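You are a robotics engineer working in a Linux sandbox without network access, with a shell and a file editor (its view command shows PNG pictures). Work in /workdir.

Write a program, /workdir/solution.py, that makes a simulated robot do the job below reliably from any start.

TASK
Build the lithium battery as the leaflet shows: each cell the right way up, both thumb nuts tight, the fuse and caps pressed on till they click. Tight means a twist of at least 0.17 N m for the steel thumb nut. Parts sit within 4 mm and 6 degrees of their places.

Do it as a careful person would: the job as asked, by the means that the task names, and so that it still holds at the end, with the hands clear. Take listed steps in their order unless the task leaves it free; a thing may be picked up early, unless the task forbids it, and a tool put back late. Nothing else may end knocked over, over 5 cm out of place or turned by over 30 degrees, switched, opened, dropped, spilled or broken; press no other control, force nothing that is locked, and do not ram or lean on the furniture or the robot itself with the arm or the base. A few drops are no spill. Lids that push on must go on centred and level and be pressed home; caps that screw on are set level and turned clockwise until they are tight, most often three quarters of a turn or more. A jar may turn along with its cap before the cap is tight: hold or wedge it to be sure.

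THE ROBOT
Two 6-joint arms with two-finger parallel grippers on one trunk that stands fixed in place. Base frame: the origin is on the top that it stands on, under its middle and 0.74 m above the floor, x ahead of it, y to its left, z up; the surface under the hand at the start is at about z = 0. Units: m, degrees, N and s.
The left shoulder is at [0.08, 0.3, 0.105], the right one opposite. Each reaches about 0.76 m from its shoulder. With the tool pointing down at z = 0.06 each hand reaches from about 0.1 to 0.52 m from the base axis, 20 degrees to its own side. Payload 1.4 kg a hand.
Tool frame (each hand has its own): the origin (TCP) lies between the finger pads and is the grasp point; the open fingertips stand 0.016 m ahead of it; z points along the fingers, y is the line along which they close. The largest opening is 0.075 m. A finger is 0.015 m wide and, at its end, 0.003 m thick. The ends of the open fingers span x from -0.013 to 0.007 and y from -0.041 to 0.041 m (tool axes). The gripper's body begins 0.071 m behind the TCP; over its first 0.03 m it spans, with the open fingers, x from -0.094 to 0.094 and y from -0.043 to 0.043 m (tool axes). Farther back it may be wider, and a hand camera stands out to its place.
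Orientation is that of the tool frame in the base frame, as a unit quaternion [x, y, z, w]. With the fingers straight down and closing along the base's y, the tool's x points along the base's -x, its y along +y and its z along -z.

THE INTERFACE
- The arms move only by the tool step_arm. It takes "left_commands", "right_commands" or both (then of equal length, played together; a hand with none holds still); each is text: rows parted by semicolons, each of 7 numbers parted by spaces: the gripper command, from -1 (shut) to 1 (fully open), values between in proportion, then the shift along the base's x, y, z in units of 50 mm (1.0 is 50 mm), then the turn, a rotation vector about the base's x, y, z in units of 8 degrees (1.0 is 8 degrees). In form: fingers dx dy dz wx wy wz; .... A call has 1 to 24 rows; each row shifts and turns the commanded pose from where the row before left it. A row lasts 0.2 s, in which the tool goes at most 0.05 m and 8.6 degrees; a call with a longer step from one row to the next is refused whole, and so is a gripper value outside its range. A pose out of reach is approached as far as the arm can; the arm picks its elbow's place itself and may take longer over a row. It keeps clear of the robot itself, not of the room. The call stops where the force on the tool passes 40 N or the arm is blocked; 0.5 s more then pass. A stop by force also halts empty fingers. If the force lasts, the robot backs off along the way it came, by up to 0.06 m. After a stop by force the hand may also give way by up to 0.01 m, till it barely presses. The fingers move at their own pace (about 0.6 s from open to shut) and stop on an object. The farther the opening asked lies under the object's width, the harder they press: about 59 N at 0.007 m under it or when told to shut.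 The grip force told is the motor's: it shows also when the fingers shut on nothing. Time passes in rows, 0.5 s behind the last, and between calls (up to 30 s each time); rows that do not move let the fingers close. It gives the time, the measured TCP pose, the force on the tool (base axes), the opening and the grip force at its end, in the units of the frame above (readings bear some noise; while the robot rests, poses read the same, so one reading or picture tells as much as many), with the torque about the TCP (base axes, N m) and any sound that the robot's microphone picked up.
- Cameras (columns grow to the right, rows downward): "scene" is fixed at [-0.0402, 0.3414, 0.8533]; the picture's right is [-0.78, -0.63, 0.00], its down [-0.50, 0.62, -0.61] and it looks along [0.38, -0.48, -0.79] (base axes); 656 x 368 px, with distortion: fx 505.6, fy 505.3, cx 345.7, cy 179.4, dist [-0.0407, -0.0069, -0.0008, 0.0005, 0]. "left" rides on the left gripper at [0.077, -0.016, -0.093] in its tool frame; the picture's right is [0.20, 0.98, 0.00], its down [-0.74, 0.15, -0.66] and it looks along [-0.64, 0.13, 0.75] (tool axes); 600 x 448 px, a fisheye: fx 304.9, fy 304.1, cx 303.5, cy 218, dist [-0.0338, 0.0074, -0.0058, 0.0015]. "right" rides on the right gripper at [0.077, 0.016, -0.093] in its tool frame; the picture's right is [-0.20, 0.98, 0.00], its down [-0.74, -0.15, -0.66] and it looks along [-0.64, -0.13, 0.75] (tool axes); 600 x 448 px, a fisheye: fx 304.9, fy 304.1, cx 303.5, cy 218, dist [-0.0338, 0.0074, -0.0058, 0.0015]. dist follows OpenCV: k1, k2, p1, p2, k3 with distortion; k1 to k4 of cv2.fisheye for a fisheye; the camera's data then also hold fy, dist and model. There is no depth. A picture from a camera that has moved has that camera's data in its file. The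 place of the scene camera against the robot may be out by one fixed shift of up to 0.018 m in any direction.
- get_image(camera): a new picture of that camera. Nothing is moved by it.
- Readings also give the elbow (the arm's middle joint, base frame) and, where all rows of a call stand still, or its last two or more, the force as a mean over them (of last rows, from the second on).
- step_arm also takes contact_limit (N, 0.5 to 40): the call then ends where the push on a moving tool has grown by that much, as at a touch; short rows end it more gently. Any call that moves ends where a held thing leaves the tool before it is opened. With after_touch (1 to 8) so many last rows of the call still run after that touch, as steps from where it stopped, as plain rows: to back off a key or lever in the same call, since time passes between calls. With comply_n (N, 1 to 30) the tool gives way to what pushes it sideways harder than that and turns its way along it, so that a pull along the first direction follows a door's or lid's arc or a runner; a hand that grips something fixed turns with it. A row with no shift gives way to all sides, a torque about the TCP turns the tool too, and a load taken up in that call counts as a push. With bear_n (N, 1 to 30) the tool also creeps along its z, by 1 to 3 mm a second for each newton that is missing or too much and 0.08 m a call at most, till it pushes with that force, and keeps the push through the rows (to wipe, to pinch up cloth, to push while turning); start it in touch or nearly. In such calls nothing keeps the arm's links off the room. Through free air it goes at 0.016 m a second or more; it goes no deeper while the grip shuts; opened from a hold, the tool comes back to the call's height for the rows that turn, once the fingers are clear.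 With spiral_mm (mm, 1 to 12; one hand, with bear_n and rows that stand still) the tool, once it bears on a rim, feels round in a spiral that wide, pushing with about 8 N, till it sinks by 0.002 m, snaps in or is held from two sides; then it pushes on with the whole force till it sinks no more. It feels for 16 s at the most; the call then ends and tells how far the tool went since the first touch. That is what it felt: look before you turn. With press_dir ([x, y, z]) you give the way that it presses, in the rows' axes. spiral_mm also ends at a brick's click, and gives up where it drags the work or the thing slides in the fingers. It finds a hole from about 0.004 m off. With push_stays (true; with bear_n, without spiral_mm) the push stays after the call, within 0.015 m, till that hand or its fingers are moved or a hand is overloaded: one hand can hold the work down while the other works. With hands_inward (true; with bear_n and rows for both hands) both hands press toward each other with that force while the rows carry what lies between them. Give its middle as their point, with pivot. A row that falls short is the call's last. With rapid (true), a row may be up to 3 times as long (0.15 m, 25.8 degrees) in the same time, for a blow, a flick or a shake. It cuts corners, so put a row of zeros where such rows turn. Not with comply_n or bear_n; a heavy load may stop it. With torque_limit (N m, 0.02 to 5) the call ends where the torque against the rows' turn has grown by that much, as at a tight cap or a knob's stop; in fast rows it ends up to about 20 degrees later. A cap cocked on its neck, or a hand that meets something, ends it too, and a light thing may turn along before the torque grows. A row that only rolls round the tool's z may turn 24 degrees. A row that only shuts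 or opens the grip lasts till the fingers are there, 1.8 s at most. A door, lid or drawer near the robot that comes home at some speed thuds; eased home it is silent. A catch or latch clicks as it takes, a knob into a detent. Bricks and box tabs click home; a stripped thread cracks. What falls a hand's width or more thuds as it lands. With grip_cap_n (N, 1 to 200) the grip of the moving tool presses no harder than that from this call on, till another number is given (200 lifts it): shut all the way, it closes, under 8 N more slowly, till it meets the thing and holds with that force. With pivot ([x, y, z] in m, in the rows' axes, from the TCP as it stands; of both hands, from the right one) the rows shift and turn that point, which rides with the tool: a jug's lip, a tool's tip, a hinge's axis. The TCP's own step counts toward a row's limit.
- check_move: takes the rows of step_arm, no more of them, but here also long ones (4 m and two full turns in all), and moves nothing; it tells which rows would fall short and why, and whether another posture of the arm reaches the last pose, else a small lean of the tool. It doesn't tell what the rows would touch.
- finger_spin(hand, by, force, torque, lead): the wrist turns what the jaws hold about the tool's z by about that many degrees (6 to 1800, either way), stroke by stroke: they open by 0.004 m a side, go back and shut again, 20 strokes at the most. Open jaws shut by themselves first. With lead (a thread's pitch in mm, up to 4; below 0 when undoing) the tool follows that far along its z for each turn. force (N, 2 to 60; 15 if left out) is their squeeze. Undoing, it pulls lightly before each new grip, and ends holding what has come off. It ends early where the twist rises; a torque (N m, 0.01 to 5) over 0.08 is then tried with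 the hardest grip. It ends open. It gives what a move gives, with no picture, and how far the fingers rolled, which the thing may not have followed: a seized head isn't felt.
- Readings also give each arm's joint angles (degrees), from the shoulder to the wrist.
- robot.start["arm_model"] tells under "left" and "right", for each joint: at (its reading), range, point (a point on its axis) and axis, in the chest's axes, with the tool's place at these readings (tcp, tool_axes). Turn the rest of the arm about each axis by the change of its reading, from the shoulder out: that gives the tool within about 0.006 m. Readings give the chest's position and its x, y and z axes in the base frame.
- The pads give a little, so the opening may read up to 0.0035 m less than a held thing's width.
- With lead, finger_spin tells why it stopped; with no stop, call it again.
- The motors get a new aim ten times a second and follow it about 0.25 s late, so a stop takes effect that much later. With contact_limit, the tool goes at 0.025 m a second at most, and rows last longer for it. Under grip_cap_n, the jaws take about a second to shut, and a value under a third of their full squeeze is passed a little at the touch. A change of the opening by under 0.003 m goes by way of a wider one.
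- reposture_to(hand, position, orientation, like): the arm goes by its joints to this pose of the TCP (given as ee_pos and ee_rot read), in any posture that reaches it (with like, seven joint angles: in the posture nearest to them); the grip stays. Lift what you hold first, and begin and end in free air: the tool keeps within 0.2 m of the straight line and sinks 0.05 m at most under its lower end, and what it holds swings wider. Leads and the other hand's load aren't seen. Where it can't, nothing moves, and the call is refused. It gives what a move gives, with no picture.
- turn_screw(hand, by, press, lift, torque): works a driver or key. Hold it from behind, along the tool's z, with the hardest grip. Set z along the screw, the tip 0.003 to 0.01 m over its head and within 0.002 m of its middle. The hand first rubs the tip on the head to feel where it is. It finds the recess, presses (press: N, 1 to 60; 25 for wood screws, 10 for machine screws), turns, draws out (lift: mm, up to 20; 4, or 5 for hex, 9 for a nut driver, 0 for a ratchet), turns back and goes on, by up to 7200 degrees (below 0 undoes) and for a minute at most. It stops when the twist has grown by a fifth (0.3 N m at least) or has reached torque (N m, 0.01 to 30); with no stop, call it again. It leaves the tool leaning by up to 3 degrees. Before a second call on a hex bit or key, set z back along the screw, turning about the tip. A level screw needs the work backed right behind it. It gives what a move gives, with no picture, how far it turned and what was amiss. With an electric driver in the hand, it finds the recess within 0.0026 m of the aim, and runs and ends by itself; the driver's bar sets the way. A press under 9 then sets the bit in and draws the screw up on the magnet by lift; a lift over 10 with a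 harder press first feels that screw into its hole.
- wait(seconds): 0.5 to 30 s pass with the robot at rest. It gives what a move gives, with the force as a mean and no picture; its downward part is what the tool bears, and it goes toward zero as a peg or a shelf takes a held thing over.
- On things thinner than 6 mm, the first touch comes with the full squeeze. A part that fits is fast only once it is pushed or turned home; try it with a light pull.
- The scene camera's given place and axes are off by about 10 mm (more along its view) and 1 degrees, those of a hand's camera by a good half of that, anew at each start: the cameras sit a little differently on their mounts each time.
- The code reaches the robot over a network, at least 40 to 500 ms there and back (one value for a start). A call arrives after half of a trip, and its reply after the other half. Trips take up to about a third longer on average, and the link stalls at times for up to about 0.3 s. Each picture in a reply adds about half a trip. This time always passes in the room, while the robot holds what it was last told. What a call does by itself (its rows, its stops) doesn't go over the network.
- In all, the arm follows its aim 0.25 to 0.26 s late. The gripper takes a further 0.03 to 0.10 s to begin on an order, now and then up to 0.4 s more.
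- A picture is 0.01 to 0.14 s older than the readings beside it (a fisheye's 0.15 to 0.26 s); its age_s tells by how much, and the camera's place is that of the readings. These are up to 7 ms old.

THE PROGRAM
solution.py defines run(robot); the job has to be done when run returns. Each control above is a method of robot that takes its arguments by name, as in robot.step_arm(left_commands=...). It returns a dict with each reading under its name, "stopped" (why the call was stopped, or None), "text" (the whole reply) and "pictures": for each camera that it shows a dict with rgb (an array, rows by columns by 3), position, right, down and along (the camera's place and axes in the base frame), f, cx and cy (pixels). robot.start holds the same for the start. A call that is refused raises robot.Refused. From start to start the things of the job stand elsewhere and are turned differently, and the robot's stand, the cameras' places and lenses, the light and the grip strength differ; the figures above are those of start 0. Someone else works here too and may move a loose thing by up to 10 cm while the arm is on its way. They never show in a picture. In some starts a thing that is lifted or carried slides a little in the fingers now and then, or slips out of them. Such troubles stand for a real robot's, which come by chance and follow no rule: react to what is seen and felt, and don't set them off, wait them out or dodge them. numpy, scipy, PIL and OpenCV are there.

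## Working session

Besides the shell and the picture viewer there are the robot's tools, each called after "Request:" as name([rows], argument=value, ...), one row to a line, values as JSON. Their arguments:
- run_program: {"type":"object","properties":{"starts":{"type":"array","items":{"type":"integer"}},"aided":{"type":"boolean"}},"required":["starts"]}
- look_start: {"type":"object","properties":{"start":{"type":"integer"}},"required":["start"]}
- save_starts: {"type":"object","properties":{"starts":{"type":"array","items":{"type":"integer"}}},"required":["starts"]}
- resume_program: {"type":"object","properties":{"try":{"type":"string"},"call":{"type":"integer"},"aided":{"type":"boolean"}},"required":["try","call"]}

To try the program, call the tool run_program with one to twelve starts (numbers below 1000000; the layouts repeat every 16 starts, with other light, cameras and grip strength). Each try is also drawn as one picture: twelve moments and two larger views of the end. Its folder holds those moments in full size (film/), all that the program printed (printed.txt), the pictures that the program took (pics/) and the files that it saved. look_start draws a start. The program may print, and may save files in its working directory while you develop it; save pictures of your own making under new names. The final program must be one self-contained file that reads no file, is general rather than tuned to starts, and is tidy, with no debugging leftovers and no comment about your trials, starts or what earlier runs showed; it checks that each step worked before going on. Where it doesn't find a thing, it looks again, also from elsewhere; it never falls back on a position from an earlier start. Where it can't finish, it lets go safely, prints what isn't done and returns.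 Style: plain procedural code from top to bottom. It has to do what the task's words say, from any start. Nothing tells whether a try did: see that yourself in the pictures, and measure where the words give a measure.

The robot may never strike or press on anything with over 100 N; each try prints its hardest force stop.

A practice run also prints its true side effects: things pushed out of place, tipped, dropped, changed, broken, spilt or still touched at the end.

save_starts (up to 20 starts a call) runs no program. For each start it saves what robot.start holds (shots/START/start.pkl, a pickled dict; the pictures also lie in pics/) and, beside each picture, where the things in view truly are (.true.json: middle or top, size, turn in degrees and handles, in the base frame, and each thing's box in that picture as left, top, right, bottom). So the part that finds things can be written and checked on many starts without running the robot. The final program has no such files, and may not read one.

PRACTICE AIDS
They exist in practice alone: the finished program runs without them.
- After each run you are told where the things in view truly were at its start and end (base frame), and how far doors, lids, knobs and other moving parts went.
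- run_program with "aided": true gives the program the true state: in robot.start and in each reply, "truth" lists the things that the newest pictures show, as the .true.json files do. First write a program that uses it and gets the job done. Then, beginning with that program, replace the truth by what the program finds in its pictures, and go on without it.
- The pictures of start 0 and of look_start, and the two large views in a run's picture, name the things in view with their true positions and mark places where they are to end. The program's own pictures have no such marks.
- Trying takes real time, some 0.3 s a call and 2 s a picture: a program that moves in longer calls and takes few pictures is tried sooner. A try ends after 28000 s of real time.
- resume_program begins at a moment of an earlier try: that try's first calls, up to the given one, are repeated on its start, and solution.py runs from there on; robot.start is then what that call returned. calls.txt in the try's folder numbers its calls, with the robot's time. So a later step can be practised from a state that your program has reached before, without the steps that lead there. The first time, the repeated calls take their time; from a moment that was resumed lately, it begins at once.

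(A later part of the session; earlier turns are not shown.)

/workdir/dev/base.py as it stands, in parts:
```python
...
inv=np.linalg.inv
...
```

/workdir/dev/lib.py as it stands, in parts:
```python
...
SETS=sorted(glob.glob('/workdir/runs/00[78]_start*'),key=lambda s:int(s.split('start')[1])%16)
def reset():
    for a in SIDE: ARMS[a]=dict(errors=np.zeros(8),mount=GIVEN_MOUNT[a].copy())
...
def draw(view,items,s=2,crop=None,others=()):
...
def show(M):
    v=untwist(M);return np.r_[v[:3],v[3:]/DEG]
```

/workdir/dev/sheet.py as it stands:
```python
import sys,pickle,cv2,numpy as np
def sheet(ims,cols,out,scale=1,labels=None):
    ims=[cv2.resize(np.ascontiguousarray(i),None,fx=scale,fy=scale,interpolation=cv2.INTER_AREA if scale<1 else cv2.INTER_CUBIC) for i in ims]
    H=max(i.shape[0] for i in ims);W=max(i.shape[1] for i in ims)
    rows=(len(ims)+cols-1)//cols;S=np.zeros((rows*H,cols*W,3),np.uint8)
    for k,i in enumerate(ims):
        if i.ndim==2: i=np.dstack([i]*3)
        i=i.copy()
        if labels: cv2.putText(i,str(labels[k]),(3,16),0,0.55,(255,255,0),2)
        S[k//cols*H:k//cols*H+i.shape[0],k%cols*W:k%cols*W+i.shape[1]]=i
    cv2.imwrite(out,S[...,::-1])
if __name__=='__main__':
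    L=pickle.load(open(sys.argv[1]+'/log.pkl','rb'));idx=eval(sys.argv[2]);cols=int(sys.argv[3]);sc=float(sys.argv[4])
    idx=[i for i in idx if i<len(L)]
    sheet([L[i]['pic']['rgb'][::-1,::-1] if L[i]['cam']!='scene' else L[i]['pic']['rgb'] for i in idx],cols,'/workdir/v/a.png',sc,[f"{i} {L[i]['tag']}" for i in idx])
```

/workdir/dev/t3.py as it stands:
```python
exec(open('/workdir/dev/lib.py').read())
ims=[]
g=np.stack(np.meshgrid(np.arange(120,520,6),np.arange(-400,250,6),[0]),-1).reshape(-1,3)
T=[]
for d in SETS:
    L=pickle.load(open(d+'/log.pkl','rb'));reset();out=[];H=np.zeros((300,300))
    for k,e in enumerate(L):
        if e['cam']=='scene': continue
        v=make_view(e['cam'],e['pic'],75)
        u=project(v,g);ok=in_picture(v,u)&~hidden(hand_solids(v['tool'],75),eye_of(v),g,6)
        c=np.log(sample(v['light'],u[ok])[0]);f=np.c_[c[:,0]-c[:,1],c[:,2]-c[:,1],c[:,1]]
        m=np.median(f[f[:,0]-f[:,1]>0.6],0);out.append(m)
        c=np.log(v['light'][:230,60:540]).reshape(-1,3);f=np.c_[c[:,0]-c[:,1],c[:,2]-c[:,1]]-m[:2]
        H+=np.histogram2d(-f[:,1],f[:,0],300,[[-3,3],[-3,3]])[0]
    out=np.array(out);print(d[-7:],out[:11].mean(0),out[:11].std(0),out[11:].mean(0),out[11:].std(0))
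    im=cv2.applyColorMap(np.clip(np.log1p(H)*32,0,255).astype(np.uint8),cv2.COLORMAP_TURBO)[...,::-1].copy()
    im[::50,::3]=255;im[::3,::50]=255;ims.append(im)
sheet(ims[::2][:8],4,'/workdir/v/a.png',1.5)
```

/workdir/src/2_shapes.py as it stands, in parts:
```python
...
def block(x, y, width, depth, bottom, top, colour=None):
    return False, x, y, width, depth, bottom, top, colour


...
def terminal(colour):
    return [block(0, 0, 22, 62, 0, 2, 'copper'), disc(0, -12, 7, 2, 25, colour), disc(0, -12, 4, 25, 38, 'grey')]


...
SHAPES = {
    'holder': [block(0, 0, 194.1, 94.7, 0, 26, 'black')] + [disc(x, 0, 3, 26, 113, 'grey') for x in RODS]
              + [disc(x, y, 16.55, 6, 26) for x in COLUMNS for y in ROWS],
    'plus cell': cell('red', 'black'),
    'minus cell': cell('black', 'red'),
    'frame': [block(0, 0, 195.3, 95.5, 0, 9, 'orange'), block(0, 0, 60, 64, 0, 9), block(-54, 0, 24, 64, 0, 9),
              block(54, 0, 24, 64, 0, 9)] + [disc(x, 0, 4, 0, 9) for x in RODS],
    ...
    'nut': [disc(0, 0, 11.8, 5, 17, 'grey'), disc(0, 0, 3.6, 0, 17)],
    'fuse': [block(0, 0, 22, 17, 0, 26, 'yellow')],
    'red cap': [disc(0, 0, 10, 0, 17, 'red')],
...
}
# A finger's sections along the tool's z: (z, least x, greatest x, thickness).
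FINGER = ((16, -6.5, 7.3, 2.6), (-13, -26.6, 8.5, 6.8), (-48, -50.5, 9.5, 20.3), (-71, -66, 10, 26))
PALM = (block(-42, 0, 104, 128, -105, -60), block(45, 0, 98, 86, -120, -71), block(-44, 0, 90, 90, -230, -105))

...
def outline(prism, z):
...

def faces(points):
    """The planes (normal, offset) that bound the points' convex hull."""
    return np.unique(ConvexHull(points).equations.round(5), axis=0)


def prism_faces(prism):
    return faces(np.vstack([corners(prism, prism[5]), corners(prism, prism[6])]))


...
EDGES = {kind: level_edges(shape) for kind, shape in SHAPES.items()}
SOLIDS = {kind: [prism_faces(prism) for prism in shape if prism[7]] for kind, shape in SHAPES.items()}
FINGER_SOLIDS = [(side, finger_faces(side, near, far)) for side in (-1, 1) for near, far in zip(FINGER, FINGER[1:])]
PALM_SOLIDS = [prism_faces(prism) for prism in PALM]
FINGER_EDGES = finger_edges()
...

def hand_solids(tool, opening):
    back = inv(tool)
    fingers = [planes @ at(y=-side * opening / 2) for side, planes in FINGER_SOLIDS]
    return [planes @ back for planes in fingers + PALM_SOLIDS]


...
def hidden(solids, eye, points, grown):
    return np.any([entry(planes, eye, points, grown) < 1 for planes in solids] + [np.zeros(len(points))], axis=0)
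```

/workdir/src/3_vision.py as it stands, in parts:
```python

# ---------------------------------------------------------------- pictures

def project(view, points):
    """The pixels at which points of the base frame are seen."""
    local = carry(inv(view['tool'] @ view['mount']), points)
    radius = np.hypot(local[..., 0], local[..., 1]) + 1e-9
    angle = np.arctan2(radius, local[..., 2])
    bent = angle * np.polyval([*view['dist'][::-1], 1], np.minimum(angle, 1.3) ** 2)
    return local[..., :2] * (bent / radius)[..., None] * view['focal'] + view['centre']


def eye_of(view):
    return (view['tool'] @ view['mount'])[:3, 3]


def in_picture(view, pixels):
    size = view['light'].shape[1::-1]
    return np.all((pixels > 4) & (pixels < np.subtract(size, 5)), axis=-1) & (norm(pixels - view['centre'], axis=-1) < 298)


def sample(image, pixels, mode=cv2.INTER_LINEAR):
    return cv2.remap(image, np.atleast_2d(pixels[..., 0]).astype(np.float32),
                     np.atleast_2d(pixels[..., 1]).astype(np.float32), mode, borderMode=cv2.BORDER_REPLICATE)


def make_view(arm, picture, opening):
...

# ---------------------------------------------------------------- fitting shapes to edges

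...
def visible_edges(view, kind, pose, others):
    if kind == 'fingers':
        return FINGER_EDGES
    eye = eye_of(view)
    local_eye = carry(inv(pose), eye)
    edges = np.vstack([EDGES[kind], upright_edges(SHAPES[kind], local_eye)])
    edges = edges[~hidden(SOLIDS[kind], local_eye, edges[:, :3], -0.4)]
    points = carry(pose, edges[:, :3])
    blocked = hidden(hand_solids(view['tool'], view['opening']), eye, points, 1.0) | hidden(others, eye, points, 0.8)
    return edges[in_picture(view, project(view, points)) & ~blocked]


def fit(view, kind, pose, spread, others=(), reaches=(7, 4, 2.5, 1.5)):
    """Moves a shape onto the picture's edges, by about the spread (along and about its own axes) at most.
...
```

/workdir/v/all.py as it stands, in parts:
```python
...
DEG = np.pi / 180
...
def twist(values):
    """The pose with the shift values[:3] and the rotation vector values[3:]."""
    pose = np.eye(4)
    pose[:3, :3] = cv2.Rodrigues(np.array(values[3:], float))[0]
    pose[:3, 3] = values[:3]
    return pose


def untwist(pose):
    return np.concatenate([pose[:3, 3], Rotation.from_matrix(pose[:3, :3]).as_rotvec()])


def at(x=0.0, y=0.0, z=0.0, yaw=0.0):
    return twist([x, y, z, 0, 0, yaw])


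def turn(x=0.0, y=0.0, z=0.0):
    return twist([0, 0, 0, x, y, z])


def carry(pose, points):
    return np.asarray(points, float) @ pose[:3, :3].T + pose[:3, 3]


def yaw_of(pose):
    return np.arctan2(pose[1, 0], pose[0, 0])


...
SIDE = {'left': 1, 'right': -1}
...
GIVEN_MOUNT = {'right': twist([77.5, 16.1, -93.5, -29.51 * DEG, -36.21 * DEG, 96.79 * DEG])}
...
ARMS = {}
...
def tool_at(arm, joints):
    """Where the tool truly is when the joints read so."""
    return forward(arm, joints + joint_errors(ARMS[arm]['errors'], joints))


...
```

View /workdir/v/a.png

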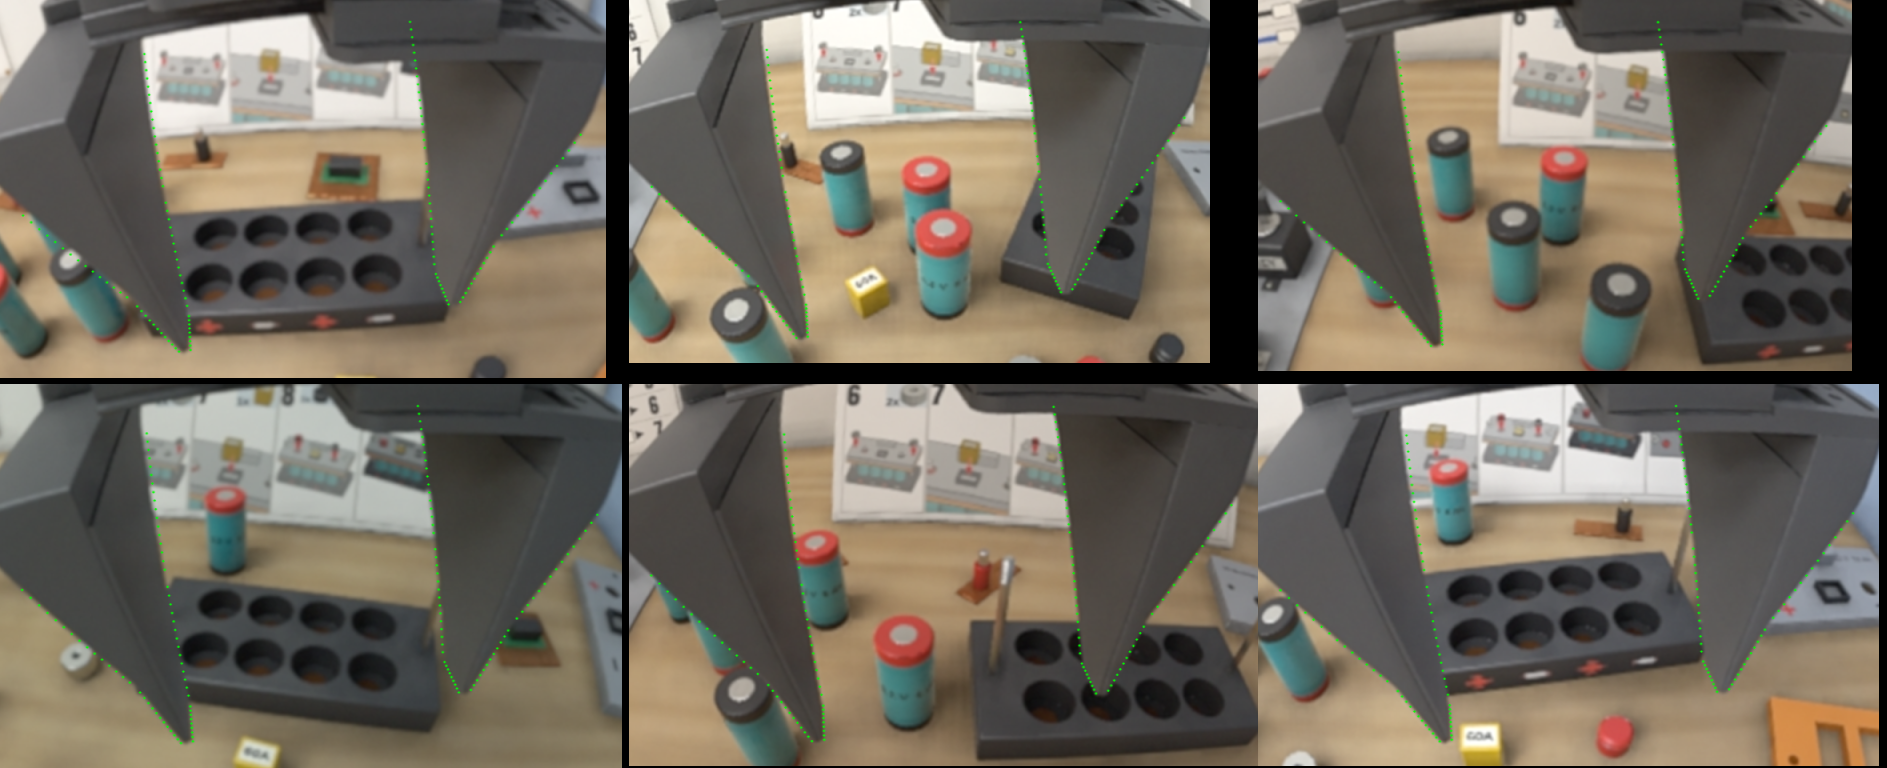

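```bash
cd /workdir && python3 - <<'E'
import re
p='src/2_shapes.py';s=open(p).read()
s=s.replace("PALM = (block(-42, 0, 104, 128, -105, -60), block(45, 0, 98, 86, -120, -71), block(-44, 0, 90, 90, -230, -105))",
"PALM, CAMERA, WRIST_BODY = block(-42, 0, 104, 128, -105, -60), block(45, 0, 98, 86, -120, -71), block(-44, 0, 90, 90, -230, -105)")
s=s.replace("PALM_SOLIDS = [prism_faces(prism) for prism in PALM]","BODY_SOLIDS = [prism_faces(prism) for prism in (PALM, WRIST_BODY, CAMERA)]")
s=s.replace('''def hand_solids(tool, opening):
    back''','''def hand_solids(tool, opening):
    """The fingers, the palm, the wrist and, last, the camera."""
    back''').replace("fingers + PALM_SOLIDS","fingers + BODY_SOLIDS")
open(p,'w').write(s)
p='src/3_vision.py';s=open(p).read()
s=s.replace("""    blocked = hidden(hand_solids(view['tool'], view['opening']), eye, points, 1.0) | hidden(others, eye, points, 0.8)
    return edges[in_picture(view, project(view, points)) & ~blocked]""","""    return edges[in_sight(view, points) & ~hidden(others, eye, points, 0.8)]""")
s=s.replace("""def sample(image""",'''def in_sight(view, points, grown=1.0):
    """Which points lie in the picture and not behind the hand."""
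    hand = hand_solids(view['tool'], view['opening'])[:-2]
    return in_picture(view, project(view, points)) & ~hidden(hand, eye_of(view), points, grown)


def sample(image''')
open(p,'w').write(s)
E
sed -i "s/ok=in_picture.*/ok=in_sight(v,g,6)/" dev/t3.py; python3 dev/t3.py
```

```text
start16 [ 0.42 -0.7  -1.46] [0.01 0.02 0.13] [ 0.52 -0.75 -1.79] [0.01 0.01 0.19]
start32 [ 0.59 -0.8  -1.65] [0.01 0.02 0.12] [ 0.5  -0.77 -2.34] [0.01 0.02 0.12]
start17 [ 0.38 -0.72 -1.25] [0.02 0.03 0.25] [ 0.42 -0.76 -1.81] [0.01 0.01 0.2 ]
start33 [ 0.46 -0.82 -1.81] [0.01 0.02 0.17] [ 0.64 -0.78 -2.33] [0.01 0.01 0.13]
start34 [ 0.49 -0.78 -1.91] [0.01 0.02 0.16] [ 0.48 -0.76 -2.22] [0.01 0.01 0.18]
start18 [ 0.42 -0.65 -1.81] [0.01 0.03 0.18] [ 0.44 -0.75 -2.18] [0.   0.01 0.11]
start35 [ 0.29 -0.72 -1.78] [0.01 0.02 0.1 ] [ 0.46 -0.79 -1.99] [0.   0.01 0.05]
start19 [ 0.45 -0.74 -1.44] [0.01 0.03 0.15] [ 0.48 -0.75 -1.99] [0.   0.01 0.08]
start21 [ 0.5  -0.78 -1.83] [0.01 0.02 0.13] [ 0.44 -0.74 -2.24] [0.   0.01 0.19]
start22 [ 0.42 -0.82 -1.42] [0.01 0.02 0.18] [ 0.46 -0.86 -1.98] [0.   0.01 0.08]
start38 [ 0.4  -0.65 -1.61] [0.01 0.02 0.15] [ 0.43 -0.63 -2.07] [0.01 0.01 0.18]
start23 [ 0.49 -0.84 -1.74] [0.01 0.02 0.11] [ 0.55 -0.83 -2.34] [0.01 0.01 0.09]
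start40 [ 0.41 -0.74 -2.05] [0.01 0.02 0.17] [ 0.61 -0.88 -2.24] [0.01 0.01 0.15]
start24 [ 0.57 -0.78 -1.39] [0.02 0.03 0.25] [ 0.48 -0.71 -1.79] [0.02 0.01 0.14]
start25 [ 0.48 -0.75 -1.79] [0.02 0.02 0.13] [ 0.5  -0.79 -1.8 ] [0.01 0.01 0.11]
start27 [ 0.41 -0.67 -1.32] [0.02 0.03 0.21] [ 0.52 -0.79 -1.88] [0.01 0.01 0.11]
start28 [ 0.4  -0.72 -1.27] [0.01 0.03 0.19] [ 0.33 -0.71 -1.55] [0.01 0.01 0.06]
start29 [ 0.45 -0.81 -1.66] [0.01 0.02 0.17] [ 0.47 -0.84 -2.13] [0.01 0.   0.09]
start30 [ 0.49 -0.89 -1.48] [0.01 0.02 0.11] [ 0.49 -0.88 -2.06] [0.01 0.01 0.09]
start31 [ 0.5  -0.74 -2.15] [0.01 0.02 0.16] [ 0.44 -0.83 -2.07] [0.01 0.01 0.19]
```

View /workdir/v/a.png

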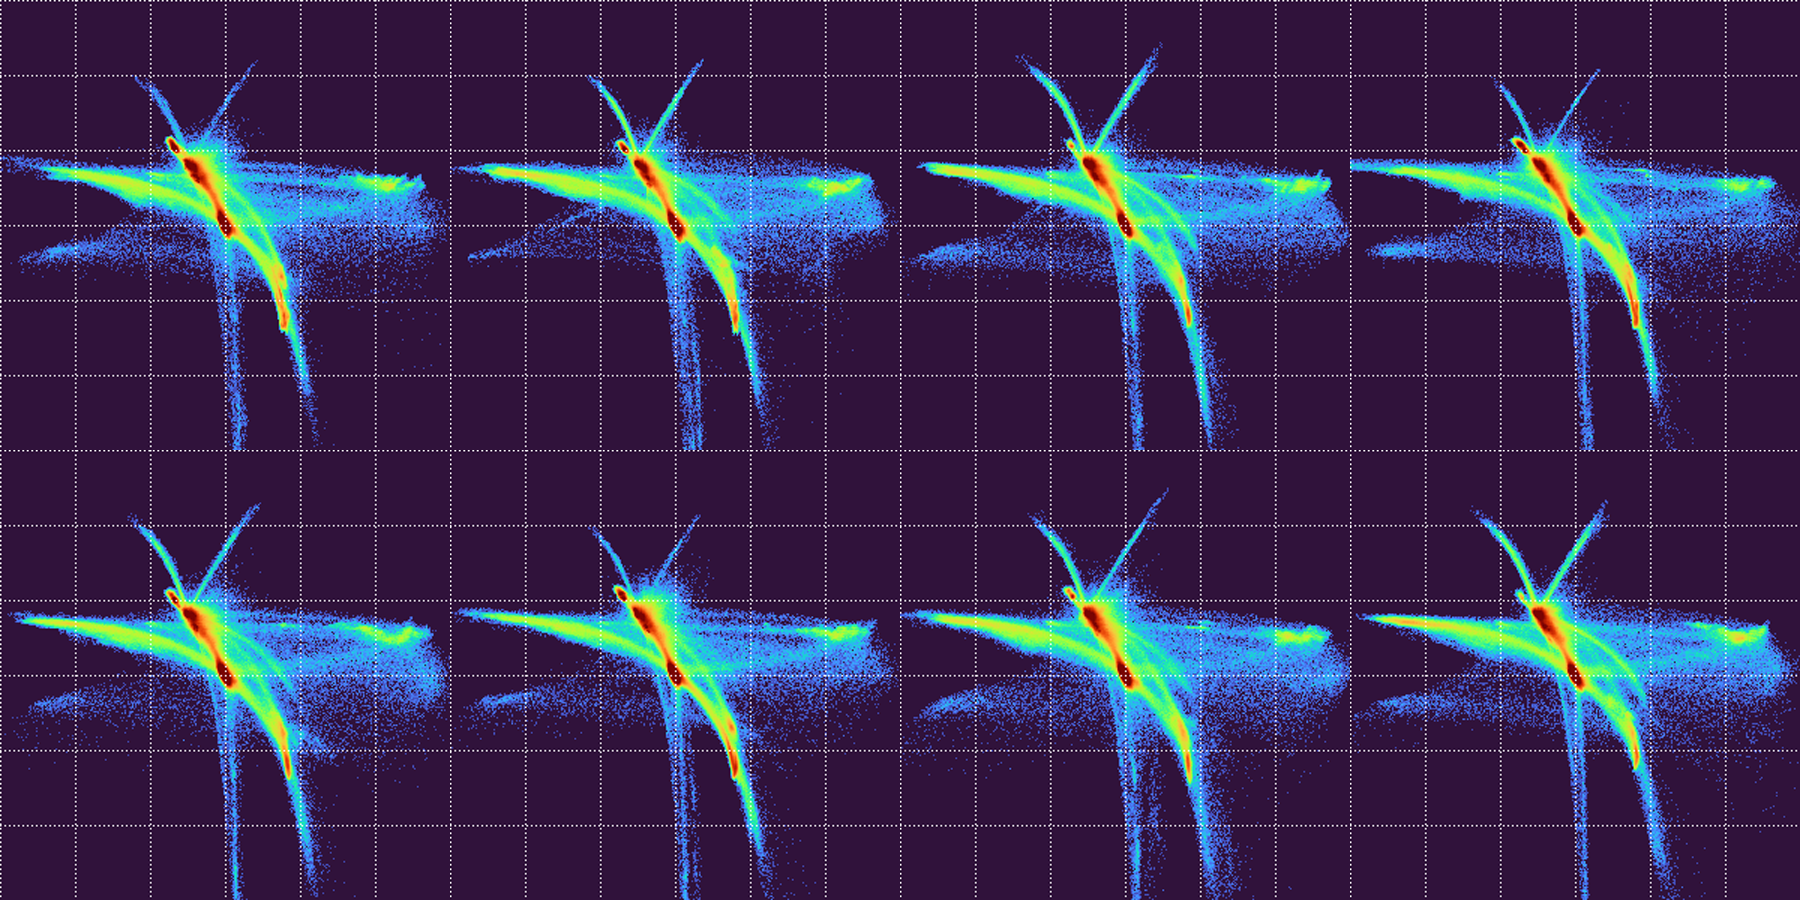

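```bash
cd /workdir && python3 - <<'E'
p='src/2_shapes.py';s=open(p).read()
s=s.replace("'copper'","'orange'")
s=s.replace("""'fuse': [block(0, 0, 22, 17, 0, 26, 'yellow')],""","""'fuse': [block(0, 0, 22, 17, 0, 26, 'yellow'), block(0, 0, 19, 13, 26, 26.2, 'grey')],""")
s=s.replace('''def faces(points):''','''def gap(prism, points):
    """How far the points lie outside the prism's outline, seen from above."""
    offsets = np.abs(points[..., :2] - prism[1:3])
    if prism[0]:
        return norm(offsets, axis=-1) - prism[3] / 2
    return (offsets - np.divide(prism[3:5], 2)).max(axis=-1)


def on_top(shape, prism, points):
    """Which points lie on the bare top of one of a shape's prisms."""
    return np.all([gap(prism, points) < -0.5]
                  + [gap(other, points) > 0.5 for other in shape if other is not prism and other[5] <= prism[6] <= other[6]
                     and (not other[7] or other[6] > prism[6])], axis=0)


def skin(shape):
    """Points on a shape's tops and sides, and their colours."""
    points, colours = [], []
    for prism in (prism for prism in shape if prism[7]):
        _, x, y, width, depth, bottom, top, colour = prism
        step = 2 + width / 100
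        grid = np.stack(np.meshgrid(x + np.arange(1 - width / 2, width / 2, step),
                                    y + np.arange(1 - depth / 2, depth / 2, step), [top]), axis=-1).reshape(-1, 3)
        sides = [outline(prism, z)[:, :3] for z in np.linspace(bottom + 1, top - 1, int((top - bottom) / 3.5) + 1)]
        points.append(np.vstack([grid[on_top(shape, prism, grid)]] + sides * (top - bottom > 3)))
        colours += [colour] * len(points[-1])
    return np.vstack(points), np.array(colours)


def faces(points):''')
s=s.replace("SOLIDS = {kind:","SKINS = {kind: skin(shape) for kind, shape in SHAPES.items()}\nSOLIDS = {kind:",1)
s=s.replace('''# A finger's sections''','''# The turn about its upright axis after which a part looks the same; 0 for a round part.
PERIOD = dict.fromkeys(SHAPES, 0.0)
PERIOD.update(dict.fromkeys(['holder', 'frame', 'wide link', 'fuse'], np.pi))
PERIOD.update(dict.fromkeys(['red link', 'black link', 'cover'], 2 * np.pi))
# A finger's sections''')
open(p,'w').write(s)
p='src/3_vision.py';s=open(p).read()
s=s.replace('''# ---------------------------------------------------------------- pictures
''','''# ---------------------------------------------------------------- pictures

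# Hues as (log red / green, log blue / green) against the bench's wood, which evens out the light.
HUES = (('bench', 0, 0), ('bench', 0.08, -0.15), ('bench', -0.08, 0.12), ('grey', -0.42, 0.78), ('grey', -0.28, 0.48),
        ('teal', -1.3, 0.62), ('teal', -2.2, 0.72), ('green', -1.2, -0.05), ('green', -2.1, -0.3),
        ('red', 0.8, 0.6), ('red', 1.3, 0.15), ('red', 2.1, 0.3), ('orange', 0.32, -0.22), ('orange', 0.7, -0.8),
        ('orange', 0.95, -1.8), ('yellow', -0.05, -0.8), ('yellow', 0.1, -1.9))
COLOURS = ('unseen', 'black', 'bench', 'grey', 'teal', 'green', 'red', 'orange', 'yellow')
BENCH = (80, 560), (-640, 360)

''')
s=s.replace('''# ---------------------------------------------------------------- fitting''','''def level_grid(xs, ys, z):
    return np.stack(np.broadcast_arrays(xs[:, None], ys[None, :], z), axis=-1)


def colours_of(view):
    """The picture as numbers of COLOURS."""
    if 'colours' not in view:
        points = level_grid(np.arange(*BENCH[0], 6), np.arange(*BENCH[1], 6), 0).reshape(-1, 3)
        seen = np.log(sample(view['light'], project(view, points[in_sight(view, points, 5)]))[0])
        warm = seen[(np.abs(seen[:, 0] - seen[:, 1] - 0.46) < 0.35) & (np.abs(seen[:, 2] - seen[:, 1] + 0.77) < 0.3)]
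        if len(warm) > 100:
            ARMS[view['arm']]['wood'] = np.exp(np.median(warm, axis=0))
        logs = np.log(view['light'] / ARMS[view['arm']]['wood'] + [0.007, 0.01, 0.022])
        hues = np.array([hue[1:] for hue in HUES], np.float32)
        nearest = norm((logs[..., ::2] - logs[..., 1:2])[:, :, None].astype(np.float32) - hues, axis=3).argmin(axis=2)
        colours = np.array([COLOURS.index(hue[0]) for hue in HUES], np.uint8)[nearest]
        dark = np.where(colours == COLOURS.index('grey'), logs[..., 1] < -0.9, logs.max(axis=2) < -2.3)
        colours[dark] = COLOURS.index('black')
        view['colours'] = colours * open_pixels(view)
    return view['colours']


def open_pixels(view):
    """Which pixels show the room rather than the hand or the lens's rim."""
    height, width = view['light'].shape[:2]
    pixels = level_grid(np.arange(1.5, width, 4), np.arange(1.5, height, 4), 0)[..., :2].reshape(-1, 2)
    flat = cv2.fisheye.undistortPoints(((pixels - view['centre']) / view['focal'])[:, None], np.eye(3), np.array(view['dist']))
    points = carry(view['tool'] @ view['mount'], 200 * np.c_[flat[:, 0], np.ones(len(flat))])
    coarse = in_sight(view, points, 1.5).reshape(width // 4, height // 4).T
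    return coarse.repeat(4, axis=0).repeat(4, axis=1)


def colours_at(view, points):
    return sample(colours_of(view), project(view, points), cv2.INTER_NEAREST)


# ---------------------------------------------------------------- fitting''')
s+='''
def colour_match(view, kind, pose, others=()):
    """How well the picture has the part's colours where it should (0 to 1), and how much of the part it shows."""
    points, colours = (values[::1 + len(values) // 500] for values in SKINS[kind])
    facing = ~hidden(SOLIDS[kind], carry(inv(pose), eye_of(view)), points, -0.4)
    points, colours = carry(pose, points[facing]), colours[facing]
    seen = np.array(COLOURS)[colours_at(view, points)[0]]
    shown = (seen != 'unseen') & ~hidden(others, eye_of(view), points, 0)
    if shown.sum() < 10:
        return 0.0, 0.0
    names, counts = np.unique(colours[shown], return_counts=True)
    return np.average([np.mean(seen[shown & (colours == name)] == name) for name in names], weights=np.sqrt(counts)), shown.mean()


# ---------------------------------------------------------------- finding parts

def guesses(view, kind, area, count):
    """The likeliest poses of a part that stands on the bench, by the colours of its tops."""
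    shape = SHAPES[kind]
    size = np.hypot(*shape[0][3:5]) / 2 + 6
    step = 1.2 + size / 40
    xs, ys = (np.arange(low - size, high + size, step) for low, high in area)
    layers = []
    for prism in (prism for prism in shape if prism[7] and prism[3] > 10):
        top, bottom = (colours_at(view, level_grid(xs, ys, z)) for z in prism[6:4:-1])
        colour = COLOURS.index(prism[7])
        inside = np.where(top == colour, 1, -1) * (top > 0)
        around = np.where((top == colour) & (bottom == colour), -1, 1) * (top > 0)
        layers.append((prism, inside.astype(np.float32), around.astype(np.float32)))
    offsets = step * np.arange(-int(size / step), int(size / step) + 1)
    yaws = np.arange(0, PERIOD[kind] + 1e-6, 2.5 * step / size)
    scores = np.zeros((len(yaws), len(xs), len(ys)), np.float32)
    for score, yaw in zip(scores, yaws):
        local = carry(turn(z=-yaw), level_grid(offsets, offsets, 0))
        for prism, inside, around in layers:
            top, outside = on_top(shape, prism, local), gap(prism, local)
            ring = (outside > 1) & (outside < 3 + 2 * step)
            for hole in (other for other in shape if not other[7] and other[5] == 0):
                ring |= (gap(hole, local) < -1) & (outside < 0)
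            if top.any():
                score += prism[3] * (cv2.filter2D(inside, -1, top / top.sum()) + cv2.filter2D(around, -1, ring / ring.sum()))
    edge, poses = int(size / step), []
    best, least = scores.max(axis=0)[edge:-edge, edge:-edge], 0.4 * shape[0][3]
    peaks = np.argwhere((best >= cv2.dilate(best, np.ones((7, 7)))) & (best > least))
    for i, j in peaks[np.argsort(-best[tuple(peaks.T)])][:count] + edge:
        poses.append(at(xs[i], ys[j], 0, yaws[scores[:, i, j].argmax()]))
    return poses

'''
open(p,'w').write(s)
E
cat > src/4_calib.py <<'E'

# ---------------------------------------------------------------- calibration

LANDMARKS = ('holder', 'frame', 'cover')
ERROR_SPREAD = np.array([1.5, 1.5, 2, 2.5, 2.5, 2.5, 0.7, 0.7]) * DEG
MOUNT_SPREAD = np.array([5, 5, 5, 0.4 * DEG, 0.4 * DEG, 0.4 * DEG])
LOOSE = np.array([20, 20, 20, 4 * DEG, 4 * DEG, 10 * DEG])


def fit_mount(view):
    """Where the camera sits on the hand, from the open fingers' outline; None if that isn't seen."""
    camera, given = view['tool'] @ view['mount'], GIVEN_MOUNT[view['arm']]
    starts = [camera @ inv(given) @ at(*shift) for shift in itertools.product((-9, -3, 3, 9), repeat=3)]
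    tool, support, _ = max((fit(view, 'fingers', start, MOUNT_SPREAD) for start in starts), key=lambda found: found[1])
    tool, support, _ = fit(view, 'fingers', camera @ inv(given) @ at(*(given @ inv(camera) @ tool)[:3, 3]), MOUNT_SPREAD, (), (4, 2, 1.5))
    return inv(tool) @ camera if support > 0.58 else None


def sight_landmarks(view):
    """The poses of the big parts as the camera sees them, whatever the errors of the arm."""
    sightings = {}
    for kind in LANDMARKS:
        starts = [pose @ at(yaw=yaw) for pose in guesses(view, kind, BENCH, 3) for yaw in (0, np.pi)[:1 + (kind == 'cover')]]
        fits = [fit(view, kind, start, LOOSE, (), (14, 10, 7, 4, 2.5, 1.5)) for start in starts]
        pose, support, count = max(fits, key=lambda found: found[1], default=(None, 0, 0))
        if support > 0.55 and count > 0.4 * len(EDGES[kind]) and colour_match(view, kind, pose)[0] > 0.6:
            sightings[kind] = inv(view['tool'] @ view['mount']) @ pose
    return sightings


def like(pose, model, period):
    """Of the poses in which a part looks the same, the one that is turned most like the model."""
    off = yaw_of(inv(pose) @ model)
    return pose @ at(yaw=period * round(off / period) if period else off)


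def calibrate(views):
    """Fits the joints' errors and the cameras' mounts so that all views agree on the big parts."""
    marks = {}
    for view in views:
        for kind, seen in view['sightings'].items():
            pose = view['tool'] @ view['mount'] @ seen
            marks.setdefault(kind, [pose[0, 3], pose[1, 3], yaw_of(pose)])

    def misfits(values):
        for arm, own in zip(SIDE, values[:28].reshape(2, 14)):
            ARMS[arm].update(errors=own[:8] * ERROR_SPREAD, mount=GIVEN_MOUNT[arm] @ twist(own[8:] * MOUNT_SPREAD))
        places = dict(zip(marks, np.reshape(list(marks.values()), (-1, 3)) + values[28:].reshape(-1, 3) * [1, 1, DEG]))
        rows = []
        for view in views:
            view.update(tool=tool_at(view['arm'], view['joints']), mount=ARMS[view['arm']]['mount'])
            if view['fitted mount'] is not None:
                rows.append(untwist(view['mount'] @ inv(view['fitted mount'])) / [0.5, 0.5, 0.5, 0.01, 0.01, 0.01])
            for kind, seen in view['sightings'].items():
                x, y, yaw = places[kind]
                pose = like(view['tool'] @ view['mount'] @ seen, at(x, y, 0, yaw), PERIOD[kind])
                rows.append(untwist(at(yaw=-yaw) @ at(-x, -y) @ pose) / [1, 1, 1, 0.006, 0.006, 0.005])
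        rows = np.ravel(rows)
        return np.concatenate([values[:28], rows / (1 + (rows / 3) ** 2) ** 0.25])

    return misfits(least_squares(misfits, np.zeros(28 + 3 * len(marks)), method='trf', max_nfev=15).x)

E
cat > dev/t4.py <<'E'
exec(open('/workdir/dev/lib.py').read())
def cal(d):
    L=pickle.load(open(d+'/log.pkl','rb'));reset();V=[];t=time.time();txt=''
    for k,e in enumerate(L):
        if e['cam']=='scene' or e['tag']=='shut': continue
        v=make_view(e['cam'],e['pic'],75);v['fitted mount']=None
        if sum(w['arm']==v['arm'] and w['fitted mount'] is not None for w in V)<3:
            v['fitted mount']=fit_mount(v)
            if v['fitted mount'] is not None: ARMS[v['arm']]['mount']=v['mount']=v['fitted mount']
        v['sightings']=sight_landmarks(v);V.append(v);txt+=' '+''.join(k[0] for k in v['sightings'])+'.'
        if len(V) in (2,5,10,12): calibrate(V)
    r=calibrate(V)
    print(d[-7:],txt,'rms',r[28:].reshape(-1,6).std(0),'t %.0f'%(time.time()-t));print('    ',ARMS['right']['errors']/DEG,ARMS['left']['errors']/DEG,flush=True)
    pickle.dump((V,dict(ARMS)),open('/workdir/v/cal%s.pkl'%d.split('start')[1],'wb'))
if __name__=='__main__':
    from multiprocessing import Pool
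    cv2.setNumThreads(1)
    Pool(2).map(cal,SETS[:int(sys.argv[1])],1)
E
export OMP_NUM_THREADS=1 OPENBLAS_NUM_THREADS=1; python3 dev/t4.py 4
```

```text
start16  c. c. hfc. hc. c. hfc. hc. h. . fc. h. hc. f. hfc. rms [0.69 0.83 1.15 0.58 0.72 0.55] t 50
     [ 0.22 -0.39 -0.5  -1.45 -1.17 -0.01  0.26  0.01] [ 0.18 -0.76  0.27 -0.83  0.73  0.93  0.71  0.02]
start32  fc. fc. hfc. fc. c. hfc. hc. h. . fc. . hc. fc. hfc. rms [0.7  0.61 0.99 0.71 0.77 0.67] t 58
     [ 0.45 -0.9  -0.17 -1.87 -1.06 -0.04  0.76 -0.  ] [ 0.27 -1.18  0.54 -0.86  0.83  1.23  1.01  0.06]
start17  hc. hfc. hf. hc. hc. fc. hc. . . hfc. . . . . rms [0.66 0.78 1.13 0.83 0.67 0.38] t 50
     [-0.   -0.29 -0.22  0.31 -2.38  0.44  0.34  0.02] [0. 0. 0. 0. 0. 0. 0. 0.]
start33  hfc. fc. hf. hc. c. fc. hc. . . hfc. . . . . rms [0.68 0.48 1.05 0.79 0.63 0.43] t 49
     [ 0.   -0.95  0.17  0.03 -2.04  0.64  0.68  0.04] [0. 0. 0. 0. 0. 0. 0. 0.]
```

```bash
cd /workdir && export OMP_NUM_THREADS=1 OPENBLAS_NUM_THREADS=1; cat > dev/t5.py <<'E'
exec(open('/workdir/dev/lib.py').read())
import cProfile,pstats
PAL=np.array([(0,0,80),(0,0,0),(200,170,120),(190,190,190),(0,170,170),(0,150,0),(255,0,0),(255,128,0),(255,255,0)],np.uint8)
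V,A=pickle.load(open('/workdir/v/cal32.pkl','rb'));ARMS.update(A);ims=[]
pr=cProfile.Profile();pr.enable()
for k in (4,8,10):
    v=V[k];v.pop('colours',0);G=guesses(v,'holder',BENCH,3)
    F=[fit(v,'holder',g,LOOSE,(),(14,10,7,4,2.5,1.5)) for g in G]
    for g,f in zip(G,F): print(k,show(g),show(f[0]),f[1:],colour_match(v,'holder',f[0]),len(EDGES['holder']))
    ims+=[draw(v,[('holder',f[0]) for f in F[:1]],1),PAL[colours_of(v)][::-1,::-1]]
fit_mount(v)
pr.disable();pstats.Stats(pr).sort_stats('cumtime').print_stats(14)
sheet(ims[::2]+ims[1::2],3,'/workdir/v/a.png',1)
E
python3 dev/t5.py | cut -c1-200
```

```text
4 [362.88 -89.85   0.     0.     0.    91.6 ] [363.07 -87.06   1.01   0.31   0.29  91.46] (np.float64(0.8740588143774672), 511) (np.float64(0.48833523771029635), np.float64(1.0)) 496
4 [ 362.88 -130.34    0.      0.      0.     91.6 ] [ 363.96 -123.01    0.83    0.58    0.49   91.44] (np.float64(0.5610023030158143), 511) (np.float64(0.43403857780365795), np.float64(1.0)) 496
4 [358.83  -0.76   0.     0.     0.    91.6 ] [361.5   -0.42   0.24  -1.54  -4.59  91.74] (np.float64(0.24960861921095287), 541) (np.float64(0.24800651205182525), np.float64(1.0)) 496
8 [362.88 -89.85   0.     0.     0.    91.6 ] [364.03 -88.39   0.89   0.48  -0.08  91.22] (np.float64(0.8307515140969961), 468) (np.float64(0.5718475625722255), np.float64(0.8960573476702509)) 496
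8 [ 79.4  311.07   0.     0.     0.   117.05] [ 89.97 280.97  16.65   3.04  10.99 117.64] (np.float64(0.24436152051875518), 525) (np.float64(0.25515528350129546), np.float64(1.0)) 496
8 [ 366.93 -130.34    0.      0.      0.     91.6 ] [ 364.81 -124.33    0.57    0.61   -0.13   91.2 ] (np.float64(0.6386152814548238), 368) (np.float64(0.5084228740004403), np.float64(0.62686567164179
10 [358.83 -69.6    0.     0.     0.    91.6 ] [361.07 -87.83  -3.78   0.93  -0.26  91.6 ] (np.float64(0.6848414120005784), 289) (np.float64(0.5988317884911052), np.float64(0.5050505050505051)) 496
10 [545.11 339.41   0.     0.     0.   173.02] [553.61 346.83  -4.2   -1.48  -9.51 173.03] (np.float64(0.20070904335385292), 354) (np.float64(0.35974369144084273), np.float64(0.7567567567567568)) 496
10 [362.88  19.49   0.     0.     0.    86.51] [361.41  19.52  -3.21   0.31   2.26  87.35] (np.float64(0.17590487950138398), 482) (np.float64(0.25085464804057256), np.float64(0.8793103448275862)) 496
         230035 function calls (229927 primitive calls) in 2.279 seconds

   Ordered by: cumulative time
   List reduced from 250 to 14 due to restriction <14>

   ncalls  tottime  percall  cumtime  percall filename:lineno(function)
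        3    0.009    0.003    1.533    0.511 /workdir/v/all.py:459(guesses)
      216    0.728    0.003    0.728    0.003 {filter2D}
       74    0.045    0.001    0.715    0.010 /workdir/v/all.py:418(fit)
        9    0.000    0.000    0.630    0.070 /workdir/v/all.py:467(<genexpr>)
       15    0.000    0.000    0.629    0.042 /workdir/v/all.py:385(colours_at)
       18    0.187    0.010    0.613    0.034 /workdir/v/all.py:357(colours_of)
     5152    0.526    0.000    0.526    0.000 {method 'reduce' of 'numpy.ufunc' objects}
      313    0.073    0.000    0.430    0.001 /workdir/v/all.py:391(nearest_edges)
        1    0.000    0.000    0.355    0.355 /workdir/v/all.py:500(fit_mount)
      511    0.000    0.000    0.350    0.001 {built-in method builtins.max}
       65    0.000    0.000    0.350    0.005 /workdir/v/all.py:504(<genexpr>)
      313    0.005    0.000    0.252    0.001 {built-in method builtins.sum}
     1252    0.050    0.000    0.247    0.000 /workdir/v/all.py:396(<genexpr>)
```

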